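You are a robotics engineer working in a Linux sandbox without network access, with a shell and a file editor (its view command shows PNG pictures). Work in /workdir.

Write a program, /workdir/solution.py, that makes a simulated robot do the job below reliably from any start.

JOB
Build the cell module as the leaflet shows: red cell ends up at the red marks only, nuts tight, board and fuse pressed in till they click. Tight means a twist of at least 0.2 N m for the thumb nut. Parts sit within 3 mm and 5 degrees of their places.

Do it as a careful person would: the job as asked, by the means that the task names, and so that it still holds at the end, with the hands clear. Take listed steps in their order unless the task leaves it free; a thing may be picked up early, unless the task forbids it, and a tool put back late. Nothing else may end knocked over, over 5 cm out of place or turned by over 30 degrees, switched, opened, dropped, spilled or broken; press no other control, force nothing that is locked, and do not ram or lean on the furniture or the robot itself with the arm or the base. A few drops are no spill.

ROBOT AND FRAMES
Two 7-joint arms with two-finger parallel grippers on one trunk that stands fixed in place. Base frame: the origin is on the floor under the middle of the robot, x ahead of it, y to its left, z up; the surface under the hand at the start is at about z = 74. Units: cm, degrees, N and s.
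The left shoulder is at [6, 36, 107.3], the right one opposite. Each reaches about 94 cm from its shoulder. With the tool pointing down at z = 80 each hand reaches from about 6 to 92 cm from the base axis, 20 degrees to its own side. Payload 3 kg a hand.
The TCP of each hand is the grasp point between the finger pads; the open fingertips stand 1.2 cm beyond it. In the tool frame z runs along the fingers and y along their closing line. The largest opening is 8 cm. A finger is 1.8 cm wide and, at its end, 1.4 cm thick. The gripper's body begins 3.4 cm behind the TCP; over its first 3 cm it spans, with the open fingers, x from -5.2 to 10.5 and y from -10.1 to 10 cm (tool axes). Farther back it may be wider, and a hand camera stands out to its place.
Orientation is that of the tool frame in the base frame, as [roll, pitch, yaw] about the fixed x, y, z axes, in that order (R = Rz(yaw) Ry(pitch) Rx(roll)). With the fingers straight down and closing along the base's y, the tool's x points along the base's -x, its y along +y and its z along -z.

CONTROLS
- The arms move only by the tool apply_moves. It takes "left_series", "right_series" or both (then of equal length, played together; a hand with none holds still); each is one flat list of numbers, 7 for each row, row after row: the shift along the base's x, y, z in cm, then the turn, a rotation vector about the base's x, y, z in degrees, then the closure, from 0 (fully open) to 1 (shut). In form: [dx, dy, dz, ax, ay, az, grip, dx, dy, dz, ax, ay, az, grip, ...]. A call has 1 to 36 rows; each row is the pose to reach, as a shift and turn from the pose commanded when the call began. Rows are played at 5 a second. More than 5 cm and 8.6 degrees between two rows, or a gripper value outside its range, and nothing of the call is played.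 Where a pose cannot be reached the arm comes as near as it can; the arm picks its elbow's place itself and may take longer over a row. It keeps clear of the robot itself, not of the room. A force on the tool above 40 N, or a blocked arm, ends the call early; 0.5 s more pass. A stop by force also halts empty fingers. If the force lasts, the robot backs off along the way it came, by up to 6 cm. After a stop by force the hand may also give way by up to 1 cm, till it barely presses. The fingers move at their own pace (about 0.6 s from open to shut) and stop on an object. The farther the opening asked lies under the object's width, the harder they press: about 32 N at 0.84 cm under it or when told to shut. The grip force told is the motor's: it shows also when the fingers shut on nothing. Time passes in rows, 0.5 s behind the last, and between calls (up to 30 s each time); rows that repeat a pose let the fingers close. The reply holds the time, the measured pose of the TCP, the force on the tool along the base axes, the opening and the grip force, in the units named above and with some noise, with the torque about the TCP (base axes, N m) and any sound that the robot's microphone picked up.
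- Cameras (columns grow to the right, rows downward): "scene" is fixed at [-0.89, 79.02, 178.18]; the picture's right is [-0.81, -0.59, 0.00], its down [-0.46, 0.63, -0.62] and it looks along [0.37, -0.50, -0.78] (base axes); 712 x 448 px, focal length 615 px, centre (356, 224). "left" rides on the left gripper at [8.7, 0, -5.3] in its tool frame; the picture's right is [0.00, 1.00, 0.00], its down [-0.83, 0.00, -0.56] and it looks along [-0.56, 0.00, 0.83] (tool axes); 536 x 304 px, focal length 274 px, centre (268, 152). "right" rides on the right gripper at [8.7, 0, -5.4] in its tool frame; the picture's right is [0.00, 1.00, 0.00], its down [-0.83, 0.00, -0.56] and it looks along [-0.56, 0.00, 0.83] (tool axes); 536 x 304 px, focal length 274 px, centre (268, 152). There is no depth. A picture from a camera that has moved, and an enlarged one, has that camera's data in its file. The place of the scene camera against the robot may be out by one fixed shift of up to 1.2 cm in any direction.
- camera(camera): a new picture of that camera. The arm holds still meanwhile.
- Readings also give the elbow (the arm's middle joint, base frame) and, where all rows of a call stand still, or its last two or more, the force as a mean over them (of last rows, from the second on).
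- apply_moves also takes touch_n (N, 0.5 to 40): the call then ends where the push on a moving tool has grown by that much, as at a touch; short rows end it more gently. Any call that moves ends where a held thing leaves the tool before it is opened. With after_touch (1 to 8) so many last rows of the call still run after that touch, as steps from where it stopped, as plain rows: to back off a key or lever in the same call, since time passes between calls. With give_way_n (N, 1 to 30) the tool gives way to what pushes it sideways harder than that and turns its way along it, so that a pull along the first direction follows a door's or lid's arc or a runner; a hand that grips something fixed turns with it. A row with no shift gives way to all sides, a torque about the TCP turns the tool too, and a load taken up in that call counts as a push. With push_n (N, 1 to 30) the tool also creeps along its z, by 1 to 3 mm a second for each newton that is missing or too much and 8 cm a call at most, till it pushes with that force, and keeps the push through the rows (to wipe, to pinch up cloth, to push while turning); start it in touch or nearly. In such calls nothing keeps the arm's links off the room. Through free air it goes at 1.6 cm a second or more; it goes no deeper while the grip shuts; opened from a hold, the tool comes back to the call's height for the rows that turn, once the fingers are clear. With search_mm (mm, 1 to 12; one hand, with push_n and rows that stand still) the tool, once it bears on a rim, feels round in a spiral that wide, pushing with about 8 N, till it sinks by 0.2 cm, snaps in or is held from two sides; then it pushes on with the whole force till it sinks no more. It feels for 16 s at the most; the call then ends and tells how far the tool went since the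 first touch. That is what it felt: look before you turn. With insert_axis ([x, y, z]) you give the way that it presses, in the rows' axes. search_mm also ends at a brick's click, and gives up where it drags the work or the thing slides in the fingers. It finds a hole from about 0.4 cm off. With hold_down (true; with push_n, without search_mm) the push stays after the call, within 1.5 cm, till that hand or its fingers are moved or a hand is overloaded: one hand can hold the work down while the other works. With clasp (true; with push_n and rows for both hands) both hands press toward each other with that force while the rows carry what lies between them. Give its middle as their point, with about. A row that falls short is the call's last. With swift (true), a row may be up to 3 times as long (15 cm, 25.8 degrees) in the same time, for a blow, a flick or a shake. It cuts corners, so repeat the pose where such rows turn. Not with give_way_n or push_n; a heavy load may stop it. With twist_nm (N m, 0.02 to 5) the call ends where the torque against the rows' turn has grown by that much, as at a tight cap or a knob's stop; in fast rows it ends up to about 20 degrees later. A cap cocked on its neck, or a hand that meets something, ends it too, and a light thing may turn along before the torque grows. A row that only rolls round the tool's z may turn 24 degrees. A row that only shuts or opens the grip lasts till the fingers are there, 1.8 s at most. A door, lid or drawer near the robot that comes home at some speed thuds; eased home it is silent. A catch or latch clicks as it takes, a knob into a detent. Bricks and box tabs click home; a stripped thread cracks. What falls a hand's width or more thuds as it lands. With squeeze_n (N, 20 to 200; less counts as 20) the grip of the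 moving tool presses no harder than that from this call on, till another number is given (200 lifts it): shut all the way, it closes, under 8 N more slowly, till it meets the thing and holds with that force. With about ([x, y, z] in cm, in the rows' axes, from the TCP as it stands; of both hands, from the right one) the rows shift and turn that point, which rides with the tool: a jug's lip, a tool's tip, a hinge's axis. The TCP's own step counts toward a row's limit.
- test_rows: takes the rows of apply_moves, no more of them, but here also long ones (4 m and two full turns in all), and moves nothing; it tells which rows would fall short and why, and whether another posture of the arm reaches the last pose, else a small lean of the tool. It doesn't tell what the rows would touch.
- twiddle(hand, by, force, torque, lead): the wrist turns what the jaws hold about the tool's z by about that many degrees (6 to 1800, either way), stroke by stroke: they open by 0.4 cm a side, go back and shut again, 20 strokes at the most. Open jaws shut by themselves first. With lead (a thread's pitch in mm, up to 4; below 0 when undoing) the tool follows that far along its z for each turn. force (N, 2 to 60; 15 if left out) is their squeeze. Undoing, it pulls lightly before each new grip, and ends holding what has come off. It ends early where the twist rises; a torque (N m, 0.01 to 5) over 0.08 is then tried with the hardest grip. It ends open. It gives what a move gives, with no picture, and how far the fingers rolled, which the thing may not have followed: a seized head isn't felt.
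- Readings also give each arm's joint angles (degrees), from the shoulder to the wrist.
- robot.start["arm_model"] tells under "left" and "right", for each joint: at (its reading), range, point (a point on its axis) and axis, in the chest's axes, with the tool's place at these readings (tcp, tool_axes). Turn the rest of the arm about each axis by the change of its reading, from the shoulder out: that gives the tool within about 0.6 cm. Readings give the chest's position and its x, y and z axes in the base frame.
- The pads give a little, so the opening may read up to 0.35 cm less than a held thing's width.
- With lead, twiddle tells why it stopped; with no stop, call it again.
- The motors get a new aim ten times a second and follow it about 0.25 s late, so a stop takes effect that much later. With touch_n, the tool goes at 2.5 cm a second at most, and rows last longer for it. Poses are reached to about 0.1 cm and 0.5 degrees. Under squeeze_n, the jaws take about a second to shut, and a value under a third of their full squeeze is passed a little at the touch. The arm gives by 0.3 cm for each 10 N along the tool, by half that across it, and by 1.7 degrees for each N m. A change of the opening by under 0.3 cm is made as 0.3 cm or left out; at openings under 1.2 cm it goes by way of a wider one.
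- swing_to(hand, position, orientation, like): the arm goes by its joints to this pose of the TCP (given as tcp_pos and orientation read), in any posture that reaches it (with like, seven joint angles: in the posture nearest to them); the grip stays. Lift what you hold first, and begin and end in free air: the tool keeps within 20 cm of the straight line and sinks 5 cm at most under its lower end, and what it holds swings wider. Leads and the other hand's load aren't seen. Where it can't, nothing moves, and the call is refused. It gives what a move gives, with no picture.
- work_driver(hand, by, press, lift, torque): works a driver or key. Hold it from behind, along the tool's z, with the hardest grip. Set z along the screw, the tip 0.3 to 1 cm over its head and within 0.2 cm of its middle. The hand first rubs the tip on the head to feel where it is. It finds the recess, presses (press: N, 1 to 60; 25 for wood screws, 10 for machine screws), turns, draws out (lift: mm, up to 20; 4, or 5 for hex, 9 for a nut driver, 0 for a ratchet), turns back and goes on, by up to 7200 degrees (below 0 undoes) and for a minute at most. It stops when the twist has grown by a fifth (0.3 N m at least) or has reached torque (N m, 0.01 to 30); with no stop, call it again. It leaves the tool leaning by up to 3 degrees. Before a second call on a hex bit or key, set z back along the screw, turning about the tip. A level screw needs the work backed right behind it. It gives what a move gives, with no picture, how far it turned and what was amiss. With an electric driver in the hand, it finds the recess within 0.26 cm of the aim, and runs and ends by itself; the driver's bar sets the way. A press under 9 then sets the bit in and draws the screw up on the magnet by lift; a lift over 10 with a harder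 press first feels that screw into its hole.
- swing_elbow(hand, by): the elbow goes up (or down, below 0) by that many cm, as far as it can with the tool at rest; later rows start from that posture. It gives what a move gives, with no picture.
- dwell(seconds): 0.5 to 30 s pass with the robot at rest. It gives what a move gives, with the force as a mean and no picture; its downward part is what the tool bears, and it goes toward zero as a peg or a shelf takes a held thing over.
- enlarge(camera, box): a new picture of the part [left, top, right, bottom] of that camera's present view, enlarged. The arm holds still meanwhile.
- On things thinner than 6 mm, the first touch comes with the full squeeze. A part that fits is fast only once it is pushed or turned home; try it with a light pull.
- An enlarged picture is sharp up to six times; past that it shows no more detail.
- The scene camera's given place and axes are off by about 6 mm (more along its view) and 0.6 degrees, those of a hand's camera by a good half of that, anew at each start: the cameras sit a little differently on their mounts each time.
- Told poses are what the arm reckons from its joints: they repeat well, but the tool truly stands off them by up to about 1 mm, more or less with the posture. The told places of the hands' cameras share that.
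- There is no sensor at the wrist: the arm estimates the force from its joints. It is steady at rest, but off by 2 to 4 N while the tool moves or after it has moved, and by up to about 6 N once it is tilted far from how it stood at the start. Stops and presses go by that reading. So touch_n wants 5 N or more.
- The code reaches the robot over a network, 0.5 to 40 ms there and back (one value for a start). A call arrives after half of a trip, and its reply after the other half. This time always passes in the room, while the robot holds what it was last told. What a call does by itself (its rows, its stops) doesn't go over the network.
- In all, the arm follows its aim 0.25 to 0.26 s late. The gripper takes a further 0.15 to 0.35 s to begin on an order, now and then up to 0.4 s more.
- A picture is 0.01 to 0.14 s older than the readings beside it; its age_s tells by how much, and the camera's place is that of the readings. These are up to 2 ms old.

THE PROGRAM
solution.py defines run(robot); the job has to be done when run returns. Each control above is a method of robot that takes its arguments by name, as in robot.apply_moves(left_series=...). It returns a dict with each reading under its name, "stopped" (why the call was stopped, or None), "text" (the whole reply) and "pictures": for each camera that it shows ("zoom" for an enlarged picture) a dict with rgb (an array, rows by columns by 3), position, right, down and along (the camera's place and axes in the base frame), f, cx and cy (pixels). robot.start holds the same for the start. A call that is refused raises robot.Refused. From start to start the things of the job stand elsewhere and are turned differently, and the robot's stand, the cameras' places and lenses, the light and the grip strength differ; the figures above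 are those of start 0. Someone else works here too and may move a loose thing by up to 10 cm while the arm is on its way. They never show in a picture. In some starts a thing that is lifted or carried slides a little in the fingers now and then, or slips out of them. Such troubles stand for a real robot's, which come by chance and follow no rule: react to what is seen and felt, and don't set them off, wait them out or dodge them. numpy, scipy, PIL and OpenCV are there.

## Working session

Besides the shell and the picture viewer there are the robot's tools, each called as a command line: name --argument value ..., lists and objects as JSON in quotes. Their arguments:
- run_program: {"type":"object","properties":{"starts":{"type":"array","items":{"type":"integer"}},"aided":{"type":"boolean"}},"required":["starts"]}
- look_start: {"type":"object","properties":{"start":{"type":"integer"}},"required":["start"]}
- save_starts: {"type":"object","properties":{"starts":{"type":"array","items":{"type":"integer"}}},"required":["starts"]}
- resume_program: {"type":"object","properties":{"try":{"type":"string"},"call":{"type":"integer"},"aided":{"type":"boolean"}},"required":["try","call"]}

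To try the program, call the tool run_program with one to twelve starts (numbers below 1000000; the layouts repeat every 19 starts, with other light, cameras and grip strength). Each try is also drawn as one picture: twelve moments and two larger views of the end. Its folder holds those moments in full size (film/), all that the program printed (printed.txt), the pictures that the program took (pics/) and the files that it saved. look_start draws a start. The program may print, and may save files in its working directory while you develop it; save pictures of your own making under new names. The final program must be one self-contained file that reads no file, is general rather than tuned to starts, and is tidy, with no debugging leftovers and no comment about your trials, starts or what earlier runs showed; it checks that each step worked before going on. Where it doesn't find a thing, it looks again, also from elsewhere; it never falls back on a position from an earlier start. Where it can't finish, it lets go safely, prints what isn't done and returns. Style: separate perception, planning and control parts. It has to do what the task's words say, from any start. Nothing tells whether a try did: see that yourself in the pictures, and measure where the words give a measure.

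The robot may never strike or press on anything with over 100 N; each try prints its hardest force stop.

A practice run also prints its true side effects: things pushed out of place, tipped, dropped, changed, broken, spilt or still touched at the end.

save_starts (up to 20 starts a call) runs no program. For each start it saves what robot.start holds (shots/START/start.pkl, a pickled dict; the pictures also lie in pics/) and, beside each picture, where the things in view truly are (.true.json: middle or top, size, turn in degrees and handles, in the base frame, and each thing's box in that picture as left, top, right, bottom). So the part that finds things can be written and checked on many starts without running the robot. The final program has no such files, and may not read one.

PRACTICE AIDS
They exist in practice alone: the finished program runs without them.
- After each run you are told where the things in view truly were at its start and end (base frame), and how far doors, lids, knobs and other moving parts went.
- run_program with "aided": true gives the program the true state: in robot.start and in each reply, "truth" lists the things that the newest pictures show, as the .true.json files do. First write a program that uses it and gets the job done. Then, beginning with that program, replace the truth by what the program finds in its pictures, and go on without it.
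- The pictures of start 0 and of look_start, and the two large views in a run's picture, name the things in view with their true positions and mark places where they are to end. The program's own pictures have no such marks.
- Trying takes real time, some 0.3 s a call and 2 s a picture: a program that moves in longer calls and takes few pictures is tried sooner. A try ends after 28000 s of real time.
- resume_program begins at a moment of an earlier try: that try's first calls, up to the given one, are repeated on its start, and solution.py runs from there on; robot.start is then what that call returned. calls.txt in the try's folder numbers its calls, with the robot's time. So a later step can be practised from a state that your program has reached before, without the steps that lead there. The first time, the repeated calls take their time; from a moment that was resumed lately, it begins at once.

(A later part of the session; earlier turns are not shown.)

```bash
cd /workdir; ls src dev; wc -l src/*.py; cat src/60_arm.py
```

```text
dev:
build.sh
ed.py
h1.py
h2.py
h3.py
h4.py
h_common.py
holds.sh
lib0.py
lint.py
log.sh
m1r.pkl
m2.py
m3.py
m_base.py
meas.py
mont.py
refit.py
s1.py
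s2.py
scenes.pkl
show.py
t_ba.py
t_base.py
t_cell.py
t_col.py
t_fing.py
t_plan.py
t_ref.py
t_scenes.py
t_survey.py
t_x.py
tools.py

src:
00_head.py
10_shapes.py
12_parts.py
20_vision.py
30_survey.py
40_scene.py
50_plan.py
60_arm.py
70_job.py
    96 src/00_head.py
   134 src/10_shapes.py
   164 src/12_parts.py
   257 src/20_vision.py
   277 src/30_survey.py
   124 src/40_scene.py
   474 src/50_plan.py
   194 src/60_arm.py
   432 src/70_job.py
  2152 total


# ======================================================================================
# Control
# ======================================================================================

TOUCH = 6.0  # the push at which a careful move stops


class Arm:
    """One arm with its gripper and camera."""

    def __init__(self, robot, side, scene):
        self.robot, self.side, self.scene = robot, side, scene
        self.reach = Reach(robot.start["arm_model"][side], np.array(robot.start["chest position"]))
        self.rest = tool_pose([42.0, 1.3 * self.reach.shoulder[1], 112.0])
        self.mount, self.parked = Mount(), False
        self.asked, self.load, self.grip, self.hold, self.clicked = 8.0, None, None, None, False
        self.read(robot.start)
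        self.first_joints, plain = self.joints, robot.start["pictures"][side]
        self.focal, self.view_size = plain["f"], np.array(plain["rgb"].shape[1::-1])

    def read(self, reply):
        self.opening, self.joints = reply[f"{self.side}_grip_width"], reply[f"{self.side}_joint angles"]
        self.upward_force = reply[f"{self.side}_wrist_force"][2]
        self.clicked |= any(sound in (reply.get("heard") or "") for sound in ("snap", "click"))
        self.reply, self.pose = reply, shift(*reply[f"{self.side}_tcp_pos"])
        self.pose[:3, :3] = Rotation.from_euler("xyz", reply[f"{self.side}_orientation"], degrees=True).as_matrix()
        if self.load:
            self.load.pose = self.pose @ self.hold

    def ask(self, control, **arguments):
        try:
            return getattr(self.robot, control)(**arguments)
        except self.robot.Refused as refusal:
            raise Lost(f"a way that the robot takes ({refusal})") from None

    def call(self, control, **arguments):
        """Uses a control that moves, and gives the reason for which it stopped early, if any."""
        reply = self.ask(control, **arguments)
        self.read(reply)
        if self.load and self.opening < 0.3:
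            name, self.load = self.load.kind.name, None
            raise Lost(f"the {name}, which slipped out of the fingers")
        return reply["stopped"]

    def series(self, poses):
        """The poses as rows; a turn that goes on past 180 degrees keeps its sense."""
        numbers, last = [], np.zeros(3)
        for pose in poses:
            spin = rotation_between(self.pose, pose)
            last = min((spin, spin - 360 * unit(spin)), key=lambda one: length(one - last))
            numbers += [*(pose[:3, 3] - self.pose[:3, 3]), *last, 1 - self.asked / 8]
        return {f"{self.side}_series": [float(number) for number in numbers]}

    def play(self, poses, **options):
        """Moves through the poses, in as many calls as it takes, until something stops it."""
        poses = list(poses)
        while poses:
            count = 1
            while count < min(36, len(poses)) and length(rotation_between(self.pose, poses[count])) < 170:
                count += 1
            stopped = self.call("apply_moves", **self.series(poses[:count]), **options)
            if stopped:
                return stopped
            poses = poses[count:]
        return None

    def can_follow(self, corners):
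        poses = [pose for start, end in zip([self.pose, *corners], corners) for pose in self.reach.line(start, end, 25.0, 50.0)]
        return "fall short" not in self.ask("test_rows", **self.series(poses[:36]))["text"]

    def follow(self, corners):
        """Moves through free air from corner to corner."""
        self.parked, poses = False, []
        for start, end in zip([self.pose, *corners], corners):
            if length(offset_from(start, end)) > 0.02:
                poses += self.reach.line(start, end, 4.0, 8.0, eased=True)
        stopped = self.play(poses + corners[-1:])
        if stopped or length(self.pose[:3, 3] - corners[-1][:3, 3]) > 1.0:
            print("   short", self.pose[:3, 3], corners[-1][:3, 3], self.joints, self.reply["text"][:200])  #D
            raise Lost(f"the way of the {self.side} arm, which was held up")

    def carried(self):
        return Load(self.load.shape, self.hold) if self.load else None

    def way_to(self, goal, opening, then=()):
        """A clear route to the goal that the arm can follow, and go on from to further poses; or None."""
        options = routes(self.scene, self.reach, self.pose, goal, max(opening, self.opening), self.carried())
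        return next((route for route in itertools.islice(options, 3) if self.can_follow([*route, *then])), None)

    def travel(self, goal, opening=None, route=None):
        """Goes up, across and down to the goal, and sets the empty fingers on the way across."""
        route = route or self.way_to(goal, opening or self.opening)
        if not route:
            raise Lost(f"a way for the {self.side} arm")
        if opening is not None and not self.load:
            if route[0][2, 3] - self.pose[2, 3] > 2.0 and lowest(hand_at(self.pose, self.opening)) < TRAVEL_Z - 2.0:
                self.follow(route[:1])
            self.asked = opening
        self.follow(route)

    def withdraw(self):
        """Goes straight up to the height for travel."""
        self.follow([above(self.pose, self.opening, self.carried())])

    def park(self):
        if not self.parked:
            self.travel(self.rest)
            self.parked = True

    def unwind(self):
        """Takes the empty hand to its resting place, and there brings the arm back to its first posture."""
        self.follow([raised(self.pose, max(0.0, self.rest[2, 3] - self.pose[2, 3]))])
        self.play(self.reach.line(self.pose, shift(*(self.rest - self.pose)[:3, 3]) @ self.pose, eased=True))
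        orientation = Rotation.from_matrix(self.rest[:3, :3]).as_euler("xyz", degrees=True)
        self.call("swing_to", hand=self.side, position=self.rest[:3, 3].tolist(), orientation=orientation.tolist(),
                  like=list(self.first_joints))
        self.parked = True

    def creep(self, goal, step, touch=TOUCH):
        """Goes straight to the goal in short steps. Tells whether it met something on the way."""
        return bool(self.play(self.reach.line(self.pose, goal, step, 1.0), touch_n=touch))

    def descend(self, goal):
        """Goes over the goal and down to it, and stops at anything that is unexpectedly there."""
        over = raised(goal, max(0.0, self.pose[2, 3] - goal[2, 3]))
        if length(offset_from(self.pose, over) / [1, 1, 1, 5, 5, 5]) > 0.15:
            self.follow([over])
        if self.play(self.reach.line(self.pose, goal, 0.5, 2.0), touch_n=TOUCH + 3):
            raise Lost(f"what the {self.side} hand met on its way down")

    def push(self, forces, **options):
        """Pushes straight down with one force after the other, until something clicks; then eases off."""
        idle = self.upward_force
        for force in forces:
            if not self.clicked:
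                self.play([self.pose] * 8, push_n=force, insert_axis=[0.0, 0.0, -1.0], **options)
                print("   push", force, self.clicked, self.pose[:3, 3], self.reply[self.side + "_wrist_force"], self.reply["text"].split("time_s")[0][:300].strip())  #D
        for _ in range(6):
            if self.upward_force - idle > 2.0:
                self.play([raised(self.pose, 0.03 * (self.upward_force - idle))] * 2)

    def screw(self, angle, **options):
        """Turns the nut between the fingers on, and the open hand back again. Tells whether the twist ended that."""
        start, wrist, stopped = self.pose, self.joints[6], None
        while angle > 20 and not stopped:
            stopped = self.call("twiddle", hand=self.side, by=min(angle, 720), lead=10 * THREAD_PITCH, **options)
            print("   screw", angle, options, self.reply["fingers rolled"], self.reply["strokes"], self.pose[:3, 3], self.joints[6])  #D
            angle -= max(self.reply["fingers rolled"], 100)
        self.asked = self.opening
        about = self.reach.sense * (wrist - self.joints[6])
        back = about + wrap(yaw_of(inverse(self.pose) @ start) - about)
        self.play([self.pose @ turn(z=roll) for roll in np.linspace(0, back, int(abs(back) / 8) + 2)])
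        return bool(stopped)

    def wring(self, angle):
        """One stroke with the hardest grip, in which the pads slip once the nut is as tight as they can make it."""
        middle, opening = self.pose, self.asked
        stroke = [middle @ turn(z=roll) for roll in np.arange(-angle / 2, angle / 2 + 1, 4.0)]
        self.follow(stroke[:1])
        self.set_opening(0.0)
        print("   wring", self.reply[self.side + "_finger_force"], self.opening)  #D
        gripped = self.opening > NUT_RADIUS and not self.play(stroke)
        self.set_opening(opening)
        self.follow([middle])
        return gripped

    def set_opening(self, opening):
        self.asked = opening
        self.play([self.pose])

    def window(self, points, margin):
        """The part of the camera's view that holds the points, with a margin in cm round them."""
        size, seen = self.view_size, apply(inverse(self.pose @ CAMERA @ self.mount.pose), points)
        seen[:, 2] = np.maximum(seen[:, 2], 1.0)
        pixels = size / 2 + self.focal * seen[:, :2] / seen[:, 2:]
        border = margin * self.focal / seen[:, 2].mean()
        low, high = np.clip(pixels.min(0) - border, 0, size), np.clip(pixels.max(0) + border, 0, size)
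        half = size / 2 * max(1 / 6, *((high - low) / size))
        middle = np.clip((low + high) / 2, half, size - half)
        return [float(edge) for edge in (*(middle - half), *(middle + half))]

    def look(self, points=None, margin=0.6):
        """A picture from the hand camera; of the given points alone, if there are any."""
        if points is None:
            data = self.ask("camera", camera=self.side)["pictures"][self.side]
        else:
            data = self.ask("enlarge", camera=self.side, box=self.window(points, margin))["pictures"]["zoom"]
        data = {**data, "position": self.pose[:3, 3] + (told_pose(data) @ inverse(CAMERA))[:3, :3] @ CAMERA[:3, 3]}
        riders = [Body(finger_shape(round(self.opening, 1)), self.pose)]
        if self.load:
            riders.append(Thing(self.load.kind, self.load.pose))
        return Picture(data, self.mount, riders)
```

```bash
cd /workdir; cat src/70_job.py
```

```text
# ======================================================================================
# The job
# ======================================================================================

MOUNT_DOUBT = [0.3, 0.3, 0.5, 0.3, 0.3, 0.3]
MOST_SETBACKS = 8
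NUDGES = (0.0, -4.0, 2.0)  # how far ahead the views of the table are shifted when it is searched again
RUN_DOWN = 1440  # the turn that takes a nut most of the way down its stud
TIGHT = 0.2  # N m
CLICK_FORCES = (18.0, 24.0, 30.0)
PADS = Shape(pad_prisms(), spacing=0.08)


class Job:
    def __init__(self, robot):
        self.scene = Scene()
        self.arms = [Arm(robot, side, self.scene) for side in ("left", "right")]
        self.seats, self.failed, self.just_surveyed = [], [], False

    def use(self, arm):
        for other in self.arms:
            if other is not arm:
                other.park()
        return arm

    def planner(self):
        return Planner(self.scene, self.arms, self.failed)

    # Looking

    def visits(self, arm, poses):
        """Takes the arm to each of the poses in turn, but for those that it cannot go to."""
        for pose in poses:
            clear = clearance(self.scene, hand_at(pose, 8.0), most=1.0) >= 1.0 and arm.reach.strain(pose) < np.inf
            route = clear and self.use(arm).way_to(pose, arm.opening if arm.load else 8.0)
            if route:
                arm.travel(pose, 8.0, route)
                yield True

    def view_from(self, arm, poses, points=None):
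        return [arm.look(points) for _ in self.visits(arm, poses)]

    def check_surroundings(self, arm):
        """Makes sure that nothing stands under the hand that has come there since the table was last searched."""
        strange = 0.0 if self.just_surveyed else self.scene.strange_area(arm.look())
        print("  strange %.1f" % strange, end="")  #D
        if strange > 2.0:
            raise Lost("a thing that was moved")

    def overview(self, nudge):
        """Pictures of the whole table from above."""
        (near, right), (_, left) = self.scene.low, self.scene.high
        pictures = []
        for arm, end in zip(self.arms, (left, right)):
            middle = (left + right) / 2
            spots = [(12, 0.2, 24), (12, 0.62, 24), (25, 0.62, 16)]
            poses = [view_pose(np.array([near + x + nudge + 47 * np.tan(np.radians(34 - lean)), middle + part * (end - middle), TABLE_Z]),
                               47 / np.cos(np.radians(34 - lean)), 0.0, lean) for x, part, lean in spots]
            pictures += self.view_from(arm, poses)
        return pictures

    def calibrate(self, arm):
        """Finds how the hand camera truly sits, from its own fingers and from the base while the wrist turns over it."""
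        base, pictures, gauges = self.scene.base, [], []
        spot = base.position + 17.0 * UP
        easy = -arm.reach.roll(tool_pose(spot))
        for spin in (-100, 0, 100):
            for picture in self.view_from(arm, [tool_pose(spot, easy + spin)], outline(base)):
                pictures.append(picture)
                gauges.append((arm.look(), Body(PADS, arm.pose)))
                gauges[-1][0].riders.clear()
        spreads = {base: [0.5, 0.5, 0.1, 0.1, 0.1, 1.0], arm.mount: MOUNT_DOUBT}
        fit(pictures, spreads, self.scene.things(), reach=0.7, rounds=8, gauges=gauges)
        share = fit(pictures, spreads, self.scene.things(), reach=0.1, rounds=3, gauges=gauges)
        print("calibrated", arm.side, len(pictures), "%.2f" % share, np.array([agreement([p], [b]) for p, b in gauges]), offset_from(np.eye(4), arm.mount.pose), base.position, np.array([yaw_of(base.pose), tilt_of(base.pose)]))  #D
        base.pose = flat_pose(*base.position[:2], yaw_of(base.pose))
        if len(pictures) < 2 or share < 0.4:
            raise Lost("the base")

    def get_to_know(self, nudge):
        """Finds the table, and on it the base, calibrates the hand cameras and finds everything else."""
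        first = []
        for arm in self.arms:
            arm.parked = True
        for arm in self.arms:
            arm.travel(view_pose(np.array([52.0, 0.7 * arm.reach.shoulder[1], TABLE_Z]), 54.0, 0.0, 22.0), 8.0)
            first.append(arm.look())
        self.scene.set_table(*Finder(first).find_table())
        pictures = self.overview(nudge)
        self.scene.read_frame(pictures)
        for arm in self.arms[::-1]:
            self.calibrate(arm)
        self.scene.read(pictures)
        self.seats = assembly_order(self.scene.base, self.arms[0].reach.shoulder)

    def survey(self, nudge):
        self.scene.read(self.overview(nudge), [arm.load for arm in self.arms if arm.load])
        self.just_surveyed = True

    def find_again(self, arm, thing, pick):
        """Takes a close look at a loose thing and its surroundings; at one that has fallen, from more sides."""
        yaw = swing_and_yaw(pick)[1]
        others = [view_pose(thing.position, away, yaw + spin, 8.0) for away in (22.0, 32.0) for spin in (0, 45, -45, 90, -90)]
        if not any(self.visits(arm, [above(tool_pose(pick[:3, 3], yaw), 8.0), *others])):
            raise Lost(f"a view of the {thing.kind.name}")
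        self.check_surroundings(arm)
        pictures = [arm.look(outline(thing), margin=1.0)]
        if is_lying(thing) or thing.astray:
            poses = [view_pose(thing.position, 24.0, yaw + spin, lean) for spin, lean in ((-20, -8.0), (20, 32.0))]
            pictures += self.view_from(arm, poses, outline(thing))
        before = thing.pose  #D
        share = fit(pictures, {thing: resting_doubt(thing, 0.4)}, self.scene.things(), reach=0.6, rounds=8)
        if share < 0.45 and len(pictures) > 1:
            thing.pose = self.scene.finder(pictures, thing).best_near(thing, 0.7, 15.0).pose
            share = agreement(pictures, [thing], self.scene.things())
        print("  look", thing.kind.name, len(pictures), "share %.2f" % share, thing.position - before[:3, 3], thing.position, "%.0f" % tilt_of(thing.pose))  #D
        if share < 0.45:
            raise Lost(f"the {thing.kind.name}")

    def check_hold(self, arm):
        """Measures how the load sits in the fingers, between which it may have slid or swung. Tells whether that worked."""
        load, expected = arm.load, arm.load.pose
        for size in (1.0, 10.0):
            picture = arm.look(outline(load), margin=0.3 + 0.2 * size)
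            picture.riders.pop()
            spreads = doubt(arm.hold, [0.08, 0.03, 0.15, 0.3, 1.5, 0.3], pivot=0.4 * UP)
            if size > 1:
                wide = doubt(arm.hold, [0.6, 0.03, 1.2, 0.5, 12.0, 0.5], pivot=0.4 * UP)
                load.pose = hunt(self.scene.finder([picture]).canvases, load, wide)
            share = fit([picture], {load: spreads}, self.scene.things(), reach=0.2, rounds=8)
            print("  hold %.2f" % share, (inverse(arm.pose) @ load.pose)[:3, 3] - arm.hold[:3, 3], rotation_between(arm.hold, inverse(arm.pose) @ load.pose))  #D
            if share > 0.55:
                arm.hold = inverse(arm.pose) @ load.pose
                return True
        load.pose = expected
        return False

    def check_place(self, holder, pictures):
        """Measures where the module, the clamp bar on it or the fuse stand is."""
        scene, target, parts = self.scene, holder, [holder]
        if holder is scene.base:
            target, parts = Thing(scene.module_kind(vague=[CELL]), holder.pose), [holder, *scene.mounted]
        spreads = doubt(holder.pose, [0.2, 0.2, 0.04, 0.05, 0.05, 0.5])
        before = holder.pose  #D
        share = fit(pictures, {target: spreads}, scene.things(*parts), reach=0.4, rounds=8)
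        print("  place", holder.kind.name, len(pictures), "%.2f" % share, offset_from(before, target.pose))  #D
        if share < 0.45:
            raise Lost(f"the {holder.kind.name}")
        holder.pose = target.pose
        if holder is not scene.stand:
            scene.keep_together(holder)

    def side_views(self, arm):
        """Two pictures of the module from its long side that faces the robot."""
        base = self.scene.base
        across = wrap(2 * heading(base.pose[:3, 1])) / 2
        poses = [view_pose(base.position + 6 * UP, 24.0, across + spin, 8.0) for spin in (-25, 25)]
        return self.view_from(arm, poses, outline(base))

    def inspect(self, thing, pictures):
        """Measures how a part that was just mounted sits. Tells whether it is in its seat, else takes it for loose."""
        scene, spreads = self.scene, {}
        if len(pictures) > 1:
            spreads = {part: doubt(part.pose, [0.1, 0.1, 0.05, 0.3, 0.3, 0.5])
                       for part in [scene.base, *scene.mounted] if part.kind is not CELL}
        spreads[thing] = doubt(thing.pose, [0.15, 0.15, 0.1 + thing.seat.catch / 3, 1.0, 1.0, 1.0])
        fit(pictures, spreads, scene.things(), reach=0.4, rounds=8)
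        share, (distance, angle) = agreement(pictures, [thing], scene.things()), thing.seat.errors(scene, thing)
        print("  inspect", len(pictures), "%.2f" % share, offset_from(thing.seat.pose(scene), thing.pose))  #D
        if share < 0.3 or distance > 0.3 or angle > 4.0:
            scene.unmount(thing)
        scene.note_places()
        return thing in scene.mounted

    # Moving things

    def first_feasible(self, seat, start_over):
        """The best move toward the seat that its arm can follow, with the route to its start."""
        for moves in self.planner().choices(seat, start_over):
            for move in moves[:3] + moves[3:60:6]:
                arm, grip = self.use(move.arm), move.grip
                load = arm.carried() or Load(move.thing.shape, held_pose(move.thing, grip, move.pick))
                poses = [above(move.place, grip.width, load), move.place]
                if not arm.load:
                    poses = [above(move.pick, grip.opening()), move.pick, above(move.pick, grip.width, load), *poses]
                if arm.way_to(poses[0], grip.opening(), then=poses[1:]):
                    return move
        raise Lost(f"a way to take the {seat.kind.name}")

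    def take(self, move):
        arm, thing, grip = move.arm, move.thing, move.grip
        self.find_again(arm, thing, move.pick)
        pick = grip.on(thing.pose)
        hand = hand_at(pick, grip.opening())
        if clearance(self.scene, hand, thing) < 0:
            raise Lost(f"the room round the {thing.kind.name}")
        arm.travel(above(pick, grip.opening()), grip.opening())
        arm.descend(raised(pick, outline(thing)[:, 2].max() + 0.5 - lowest(hand)))
        if arm.creep(pick, 0.35) and arm.pose[2, 3] - pick[2, 3] > 0.25:
            raise Lost(f"the room round the {thing.kind.name}")
        arm.set_opening(0.0)
        print("  gripped", arm.side, arm.opening, np.round(grip[0], 1), grip[1:], (arm.pose[:3, 3] - pick[:3, 3]))  #D
        if not -0.5 < arm.opening - grip.width < 0.25:
            arm.set_opening(grip.opening())
            raise Lost(f"the {thing.kind.name}")
        arm.load, arm.grip, arm.hold = thing, grip, held_pose(thing, grip, arm.pose)
        self.scene.loose.remove(thing)
        arm.follow([raised(arm.pose, 1.5)])

    def let_go(self, arm):
        """Opens the fingers as far as there is room, and lifts the hand."""
        arm.load = None
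        wider = [min(8.0, arm.grip.width + more) for more in (2.0, 1.0)]
        arm.set_opening(next((opening for opening in wider if clearance(self.scene, hand_at(arm.pose, opening)) > 0.3
                              and lowest(hand_at(arm.pose, opening)) > TABLE_Z + 0.05), arm.grip.width + RELEASE))
        arm.follow([raised(arm.pose, 1.5), above(arm.pose, arm.opening)])

    def hover(self, arm, place):
        """Takes the load over its place, or a little beside that if it stands out better there."""
        pose = above(place, arm.opening, arm.carried())
        if not any(self.visits(arm, before_plain_ground(self.scene, pose, arm.carried()))):
            arm.travel(pose)

    def put_down(self, arm, goal, near):
        """Sets the load down on a free spot of the table."""
        def place():
            return off_table(tool_for(arm.load.kind, goal, arm.hold, near), arm.grip.width)

        self.hover(arm, place())
        seen = self.check_hold(arm)
        if seen:
            self.check_surroundings(arm)
        arm.descend(raised(place(), 0.8 if seen else 4.0))
        met = arm.creep(raised(place(), -0.1), 0.12)
        print("  put down", met, arm.pose[2, 3] - place()[2, 3])  #D
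        thing = arm.load
        self.let_go(arm)
        thing.pose, thing.astray = goal, not seen
        self.scene.loose.append(thing)

    def line_up(self, arm, seat, near):
        """Brings the load just over its seat, by close looks at both. Gives the hand's pose with the load home."""
        def place():
            return tool_for(seat.kind, seat.pose(self.scene), arm.hold, near)

        holder = seat.holder(self.scene)
        if seat.kind is CELL:
            self.hover(arm, place())
            self.check_place(holder, [arm.look(outline(holder))])
        else:
            over = raised(above(place(), arm.opening, arm.carried()), 3.0)
            across = holder.pose[:3, 1] * (12.0 if seat.support is BASE else 6.0)
            self.check_place(holder, self.view_from(arm, [shift(*side * across) @ over for side in (-1, 1)], outline(holder)))
            self.hover(arm, place())
        if not self.check_hold(arm):
            raise Lost(f"the {seat.kind.name} in the fingers")
        arm.descend(raised(place(), seat.entry + 0.6))
        if seat.kind is CELL:
            spot = seat.pose(self.scene)[:3, 3]
            self.check_place(holder, [arm.look(spot + list(itertools.product((-5, 5), (-5, 5), (-3,))))])
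        arm.follow([raised(place(), seat.entry + 0.3)])
        return place()

    def lower_in(self, arm, seat, home):
        """Lowers the load into its seat, and feels for the way in if it bears on a rim."""
        def stuck():
            return arm.pose[2, 3] - home[2, 3] > seat.catch + 0.4

        arm.clicked = False
        met = arm.creep(raised(home, seat.entry - 0.3), 0.1) or arm.creep(raised(home, -0.2), 0.15)
        print("  seat", met, "%.2f" % (arm.pose[2, 3] - home[2, 3]), arm.reply[arm.side + "_wrist_force"], arm.pose[:2, 3] - home[:2, 3])  #D
        if stuck():
            arm.push([10.0], search_mm=3.0)
            print("  felt", "%.2f" % (arm.pose[2, 3] - home[2, 3]), arm.reply[arm.side + "_wrist_force"], arm.pose[:2, 3] - home[:2, 3])  #D
        if stuck():
            raise Lost(f"the seat of the {seat.name}")

    def deliver(self, move):
        arm, thing, seat = move.arm, move.thing, move.seat
        if not seat:
            return self.put_down(arm, move.goal, move.place)
        self.lower_in(arm, seat, self.line_up(arm, seat, move.place))
        if seat.kind is NUT:
            arm.load = None
            arm.screw(RUN_DOWN)
        elif seat.catch:
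            arm.push(CLICK_FORCES)
            thing.fast = arm.clicked
        self.let_go(arm)
        if seat is IN_STAND:
            thing.pose = seat.pose(self.scene)
            self.scene.loose.append(thing)
            return
        self.scene.mount(thing, seat)
        if not thing.fast and not self.inspect(thing, [arm.look(outline(thing))] if seat.kind is CELL else self.side_views(arm)):
            raise Lost(f"the {thing.kind.name}, which is not in its seat")

    def advance(self, seat, start_over):
        """Makes one move toward filling the seat."""
        move = self.first_feasible(seat, start_over)
        self.failed.append(move)
        if not move.arm.load:
            self.take(move)
        self.deliver(move)
        self.failed.pop()
        self.just_surveyed = False

    # Making things fast

    def reach_for(self, thing, opening):
        """Brings a hand to a mounted part, with room for its wrist to turn either way. Gives the arm."""
        picks = self.planner().picks(thing, fastening_grips(thing))
        for _, arm, grip, pose, _ in sorted(picks, key=lambda pick: pick.cost + abs(pick.arm.reach.roll(pick.pose)) / 60)[:6]:
            if self.use(arm).way_to(above(pose, 8.0), 8.0, then=[pose]):
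                self.check_place(self.scene.mounted_of(BAR)[0], self.side_views(arm))
                arm.travel(above(grip.on(thing.pose), opening), opening)
                arm.descend(grip.on(thing.pose))
                return arm
        raise Lost(f"a way to the {thing.seat.name}")

    def tighten(self, nut):
        """Turns a nut on until it withstands the twist that counts as tight."""
        arm = self.reach_for(nut, WIDTHS[NUT] + 1.4)
        least = nut.seat.pose(self.scene)[2, 3] + TIP + 0.25
        for _ in range(6):
            arm.screw(540, torque=1.5 * TIGHT)
            arm.follow([raised(arm.pose, max(0.0, least - arm.pose[2, 3]))])
            if not arm.wring(64):
                break
            if arm.screw(40, torque=TIGHT, force=60):
                nut.pose = raised(nut.pose, nut.seat.pose(self.scene)[2, 3] - nut.position[2])
                self.scene.note_places()
                return arm.withdraw()
        raise Lost(f"the {nut.seat.name}, which does not get tight")

    def press(self, thing):
        """Presses a part that has not clicked yet home with the shut fingers."""
        arm = self.reach_for(thing, 0.0)
        arm.clicked = False
        arm.creep(raised(arm.pose, -1.0), 0.15)
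        arm.push(CLICK_FORCES)
        arm.withdraw()
        thing.fast = arm.clicked
        if not thing.fast:
            raise Lost(f"the {thing.seat.name}, which does not click")

    def fasten(self, seat):
        """Makes the parts of the seat's step fast. Each nut lifts the bar's other end, so they are tightened in turn."""
        parts = self.scene.mounted_of(seat.kind)
        if seat.kind is not NUT:
            return self.press(*parts)
        for nut in (parts[1], parts[0], parts[1]):
            self.tighten(nut)
        for nut in parts:
            nut.fast = True

    # The whole

    def nearest_arm(self):
        return min(self.arms, key=lambda arm: length(arm.reach.shoulder - self.scene.base.position))

    def recover(self, setbacks):
        """Lifts the hands clear, lets things come to rest and looks at the whole table anew."""
        for arm in self.arms:
            arm.withdraw()
        for arm in self.arms:
            if setbacks % 3 == 0 and not arm.load:
                arm.unwind()
        self.arms[0].call("dwell", seconds=2.0)
        self.survey(NUDGES[(setbacks - 1) % len(NUDGES)])
        for seat in self.scene.empty(self.seats):
            for thing in [thing for thing in self.scene.loose if thing.kind is seat.kind and seat.is_open(self.scene)]:
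                if np.less(seat.errors(self.scene, thing), (0.6, 10.0)).all():
                    self.scene.loose.remove(thing)
                    self.scene.mount(thing, seat)
                    self.inspect(thing, self.side_views(self.nearest_arm()))

    def work_left(self):
        return unfinished(self.scene, self.seats)

    def build(self):
        """Works through the seats in their order, and gives up after too many setbacks in a row."""
        setbacks, in_doubt = 0, False
        while (not self.seats or self.work_left()) and setbacks < MOST_SETBACKS:
            before = self.work_left()
            try:
                if not self.seats:
                    self.get_to_know(NUDGES[setbacks % len(NUDGES)])
                elif in_doubt:
                    self.recover(setbacks)
                elif self.scene.empty(before[:1]):
                    self.advance(before[0], start_over=setbacks > 1)
                else:
                    self.fasten(before[0])
                in_doubt = False
            except Lost as lost:
                print(f"Looking again for {lost}.")
                setbacks, in_doubt = setbacks + 1, True
            if not in_doubt and (not before or len(self.work_left()) < len(before)):
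                setbacks = 0

    def lay_down(self, arm):
        """Gets rid of a load gently: on a free spot if there is one, else on whatever lies under it."""
        try:
            held = [Pick(0.0, arm, arm.grip, arm.pose, arm.hold)]
            for move in sorted(*self.planner().clearing([arm.load], held), key=lambda move: move.cost)[:1]:
                self.put_down(arm, move.goal, move.place)
        finally:
            if arm.load:
                arm.creep(raised(arm.pose, TABLE_Z - lowest(arm.load)), 0.3)
                self.let_go(arm)

    def leave(self):
        """Empties the hands and takes them clear of everything."""
        for step, arm in itertools.product((self.lay_down, Arm.withdraw, Arm.park), self.arms):
            try:
                if arm.load or step != self.lay_down:
                    step(arm)
            except Lost as lost:
                print(f"Could not find {lost}.")


def run(robot):
    job = Job(robot)
    try:
        job.build()
    finally:
        job.leave()
    left = [seat.name for seat in job.work_left()] if job.seats else ["everything"]
    print(f"Not done: {', '.join(left)}." if left else "The module is built.")
```

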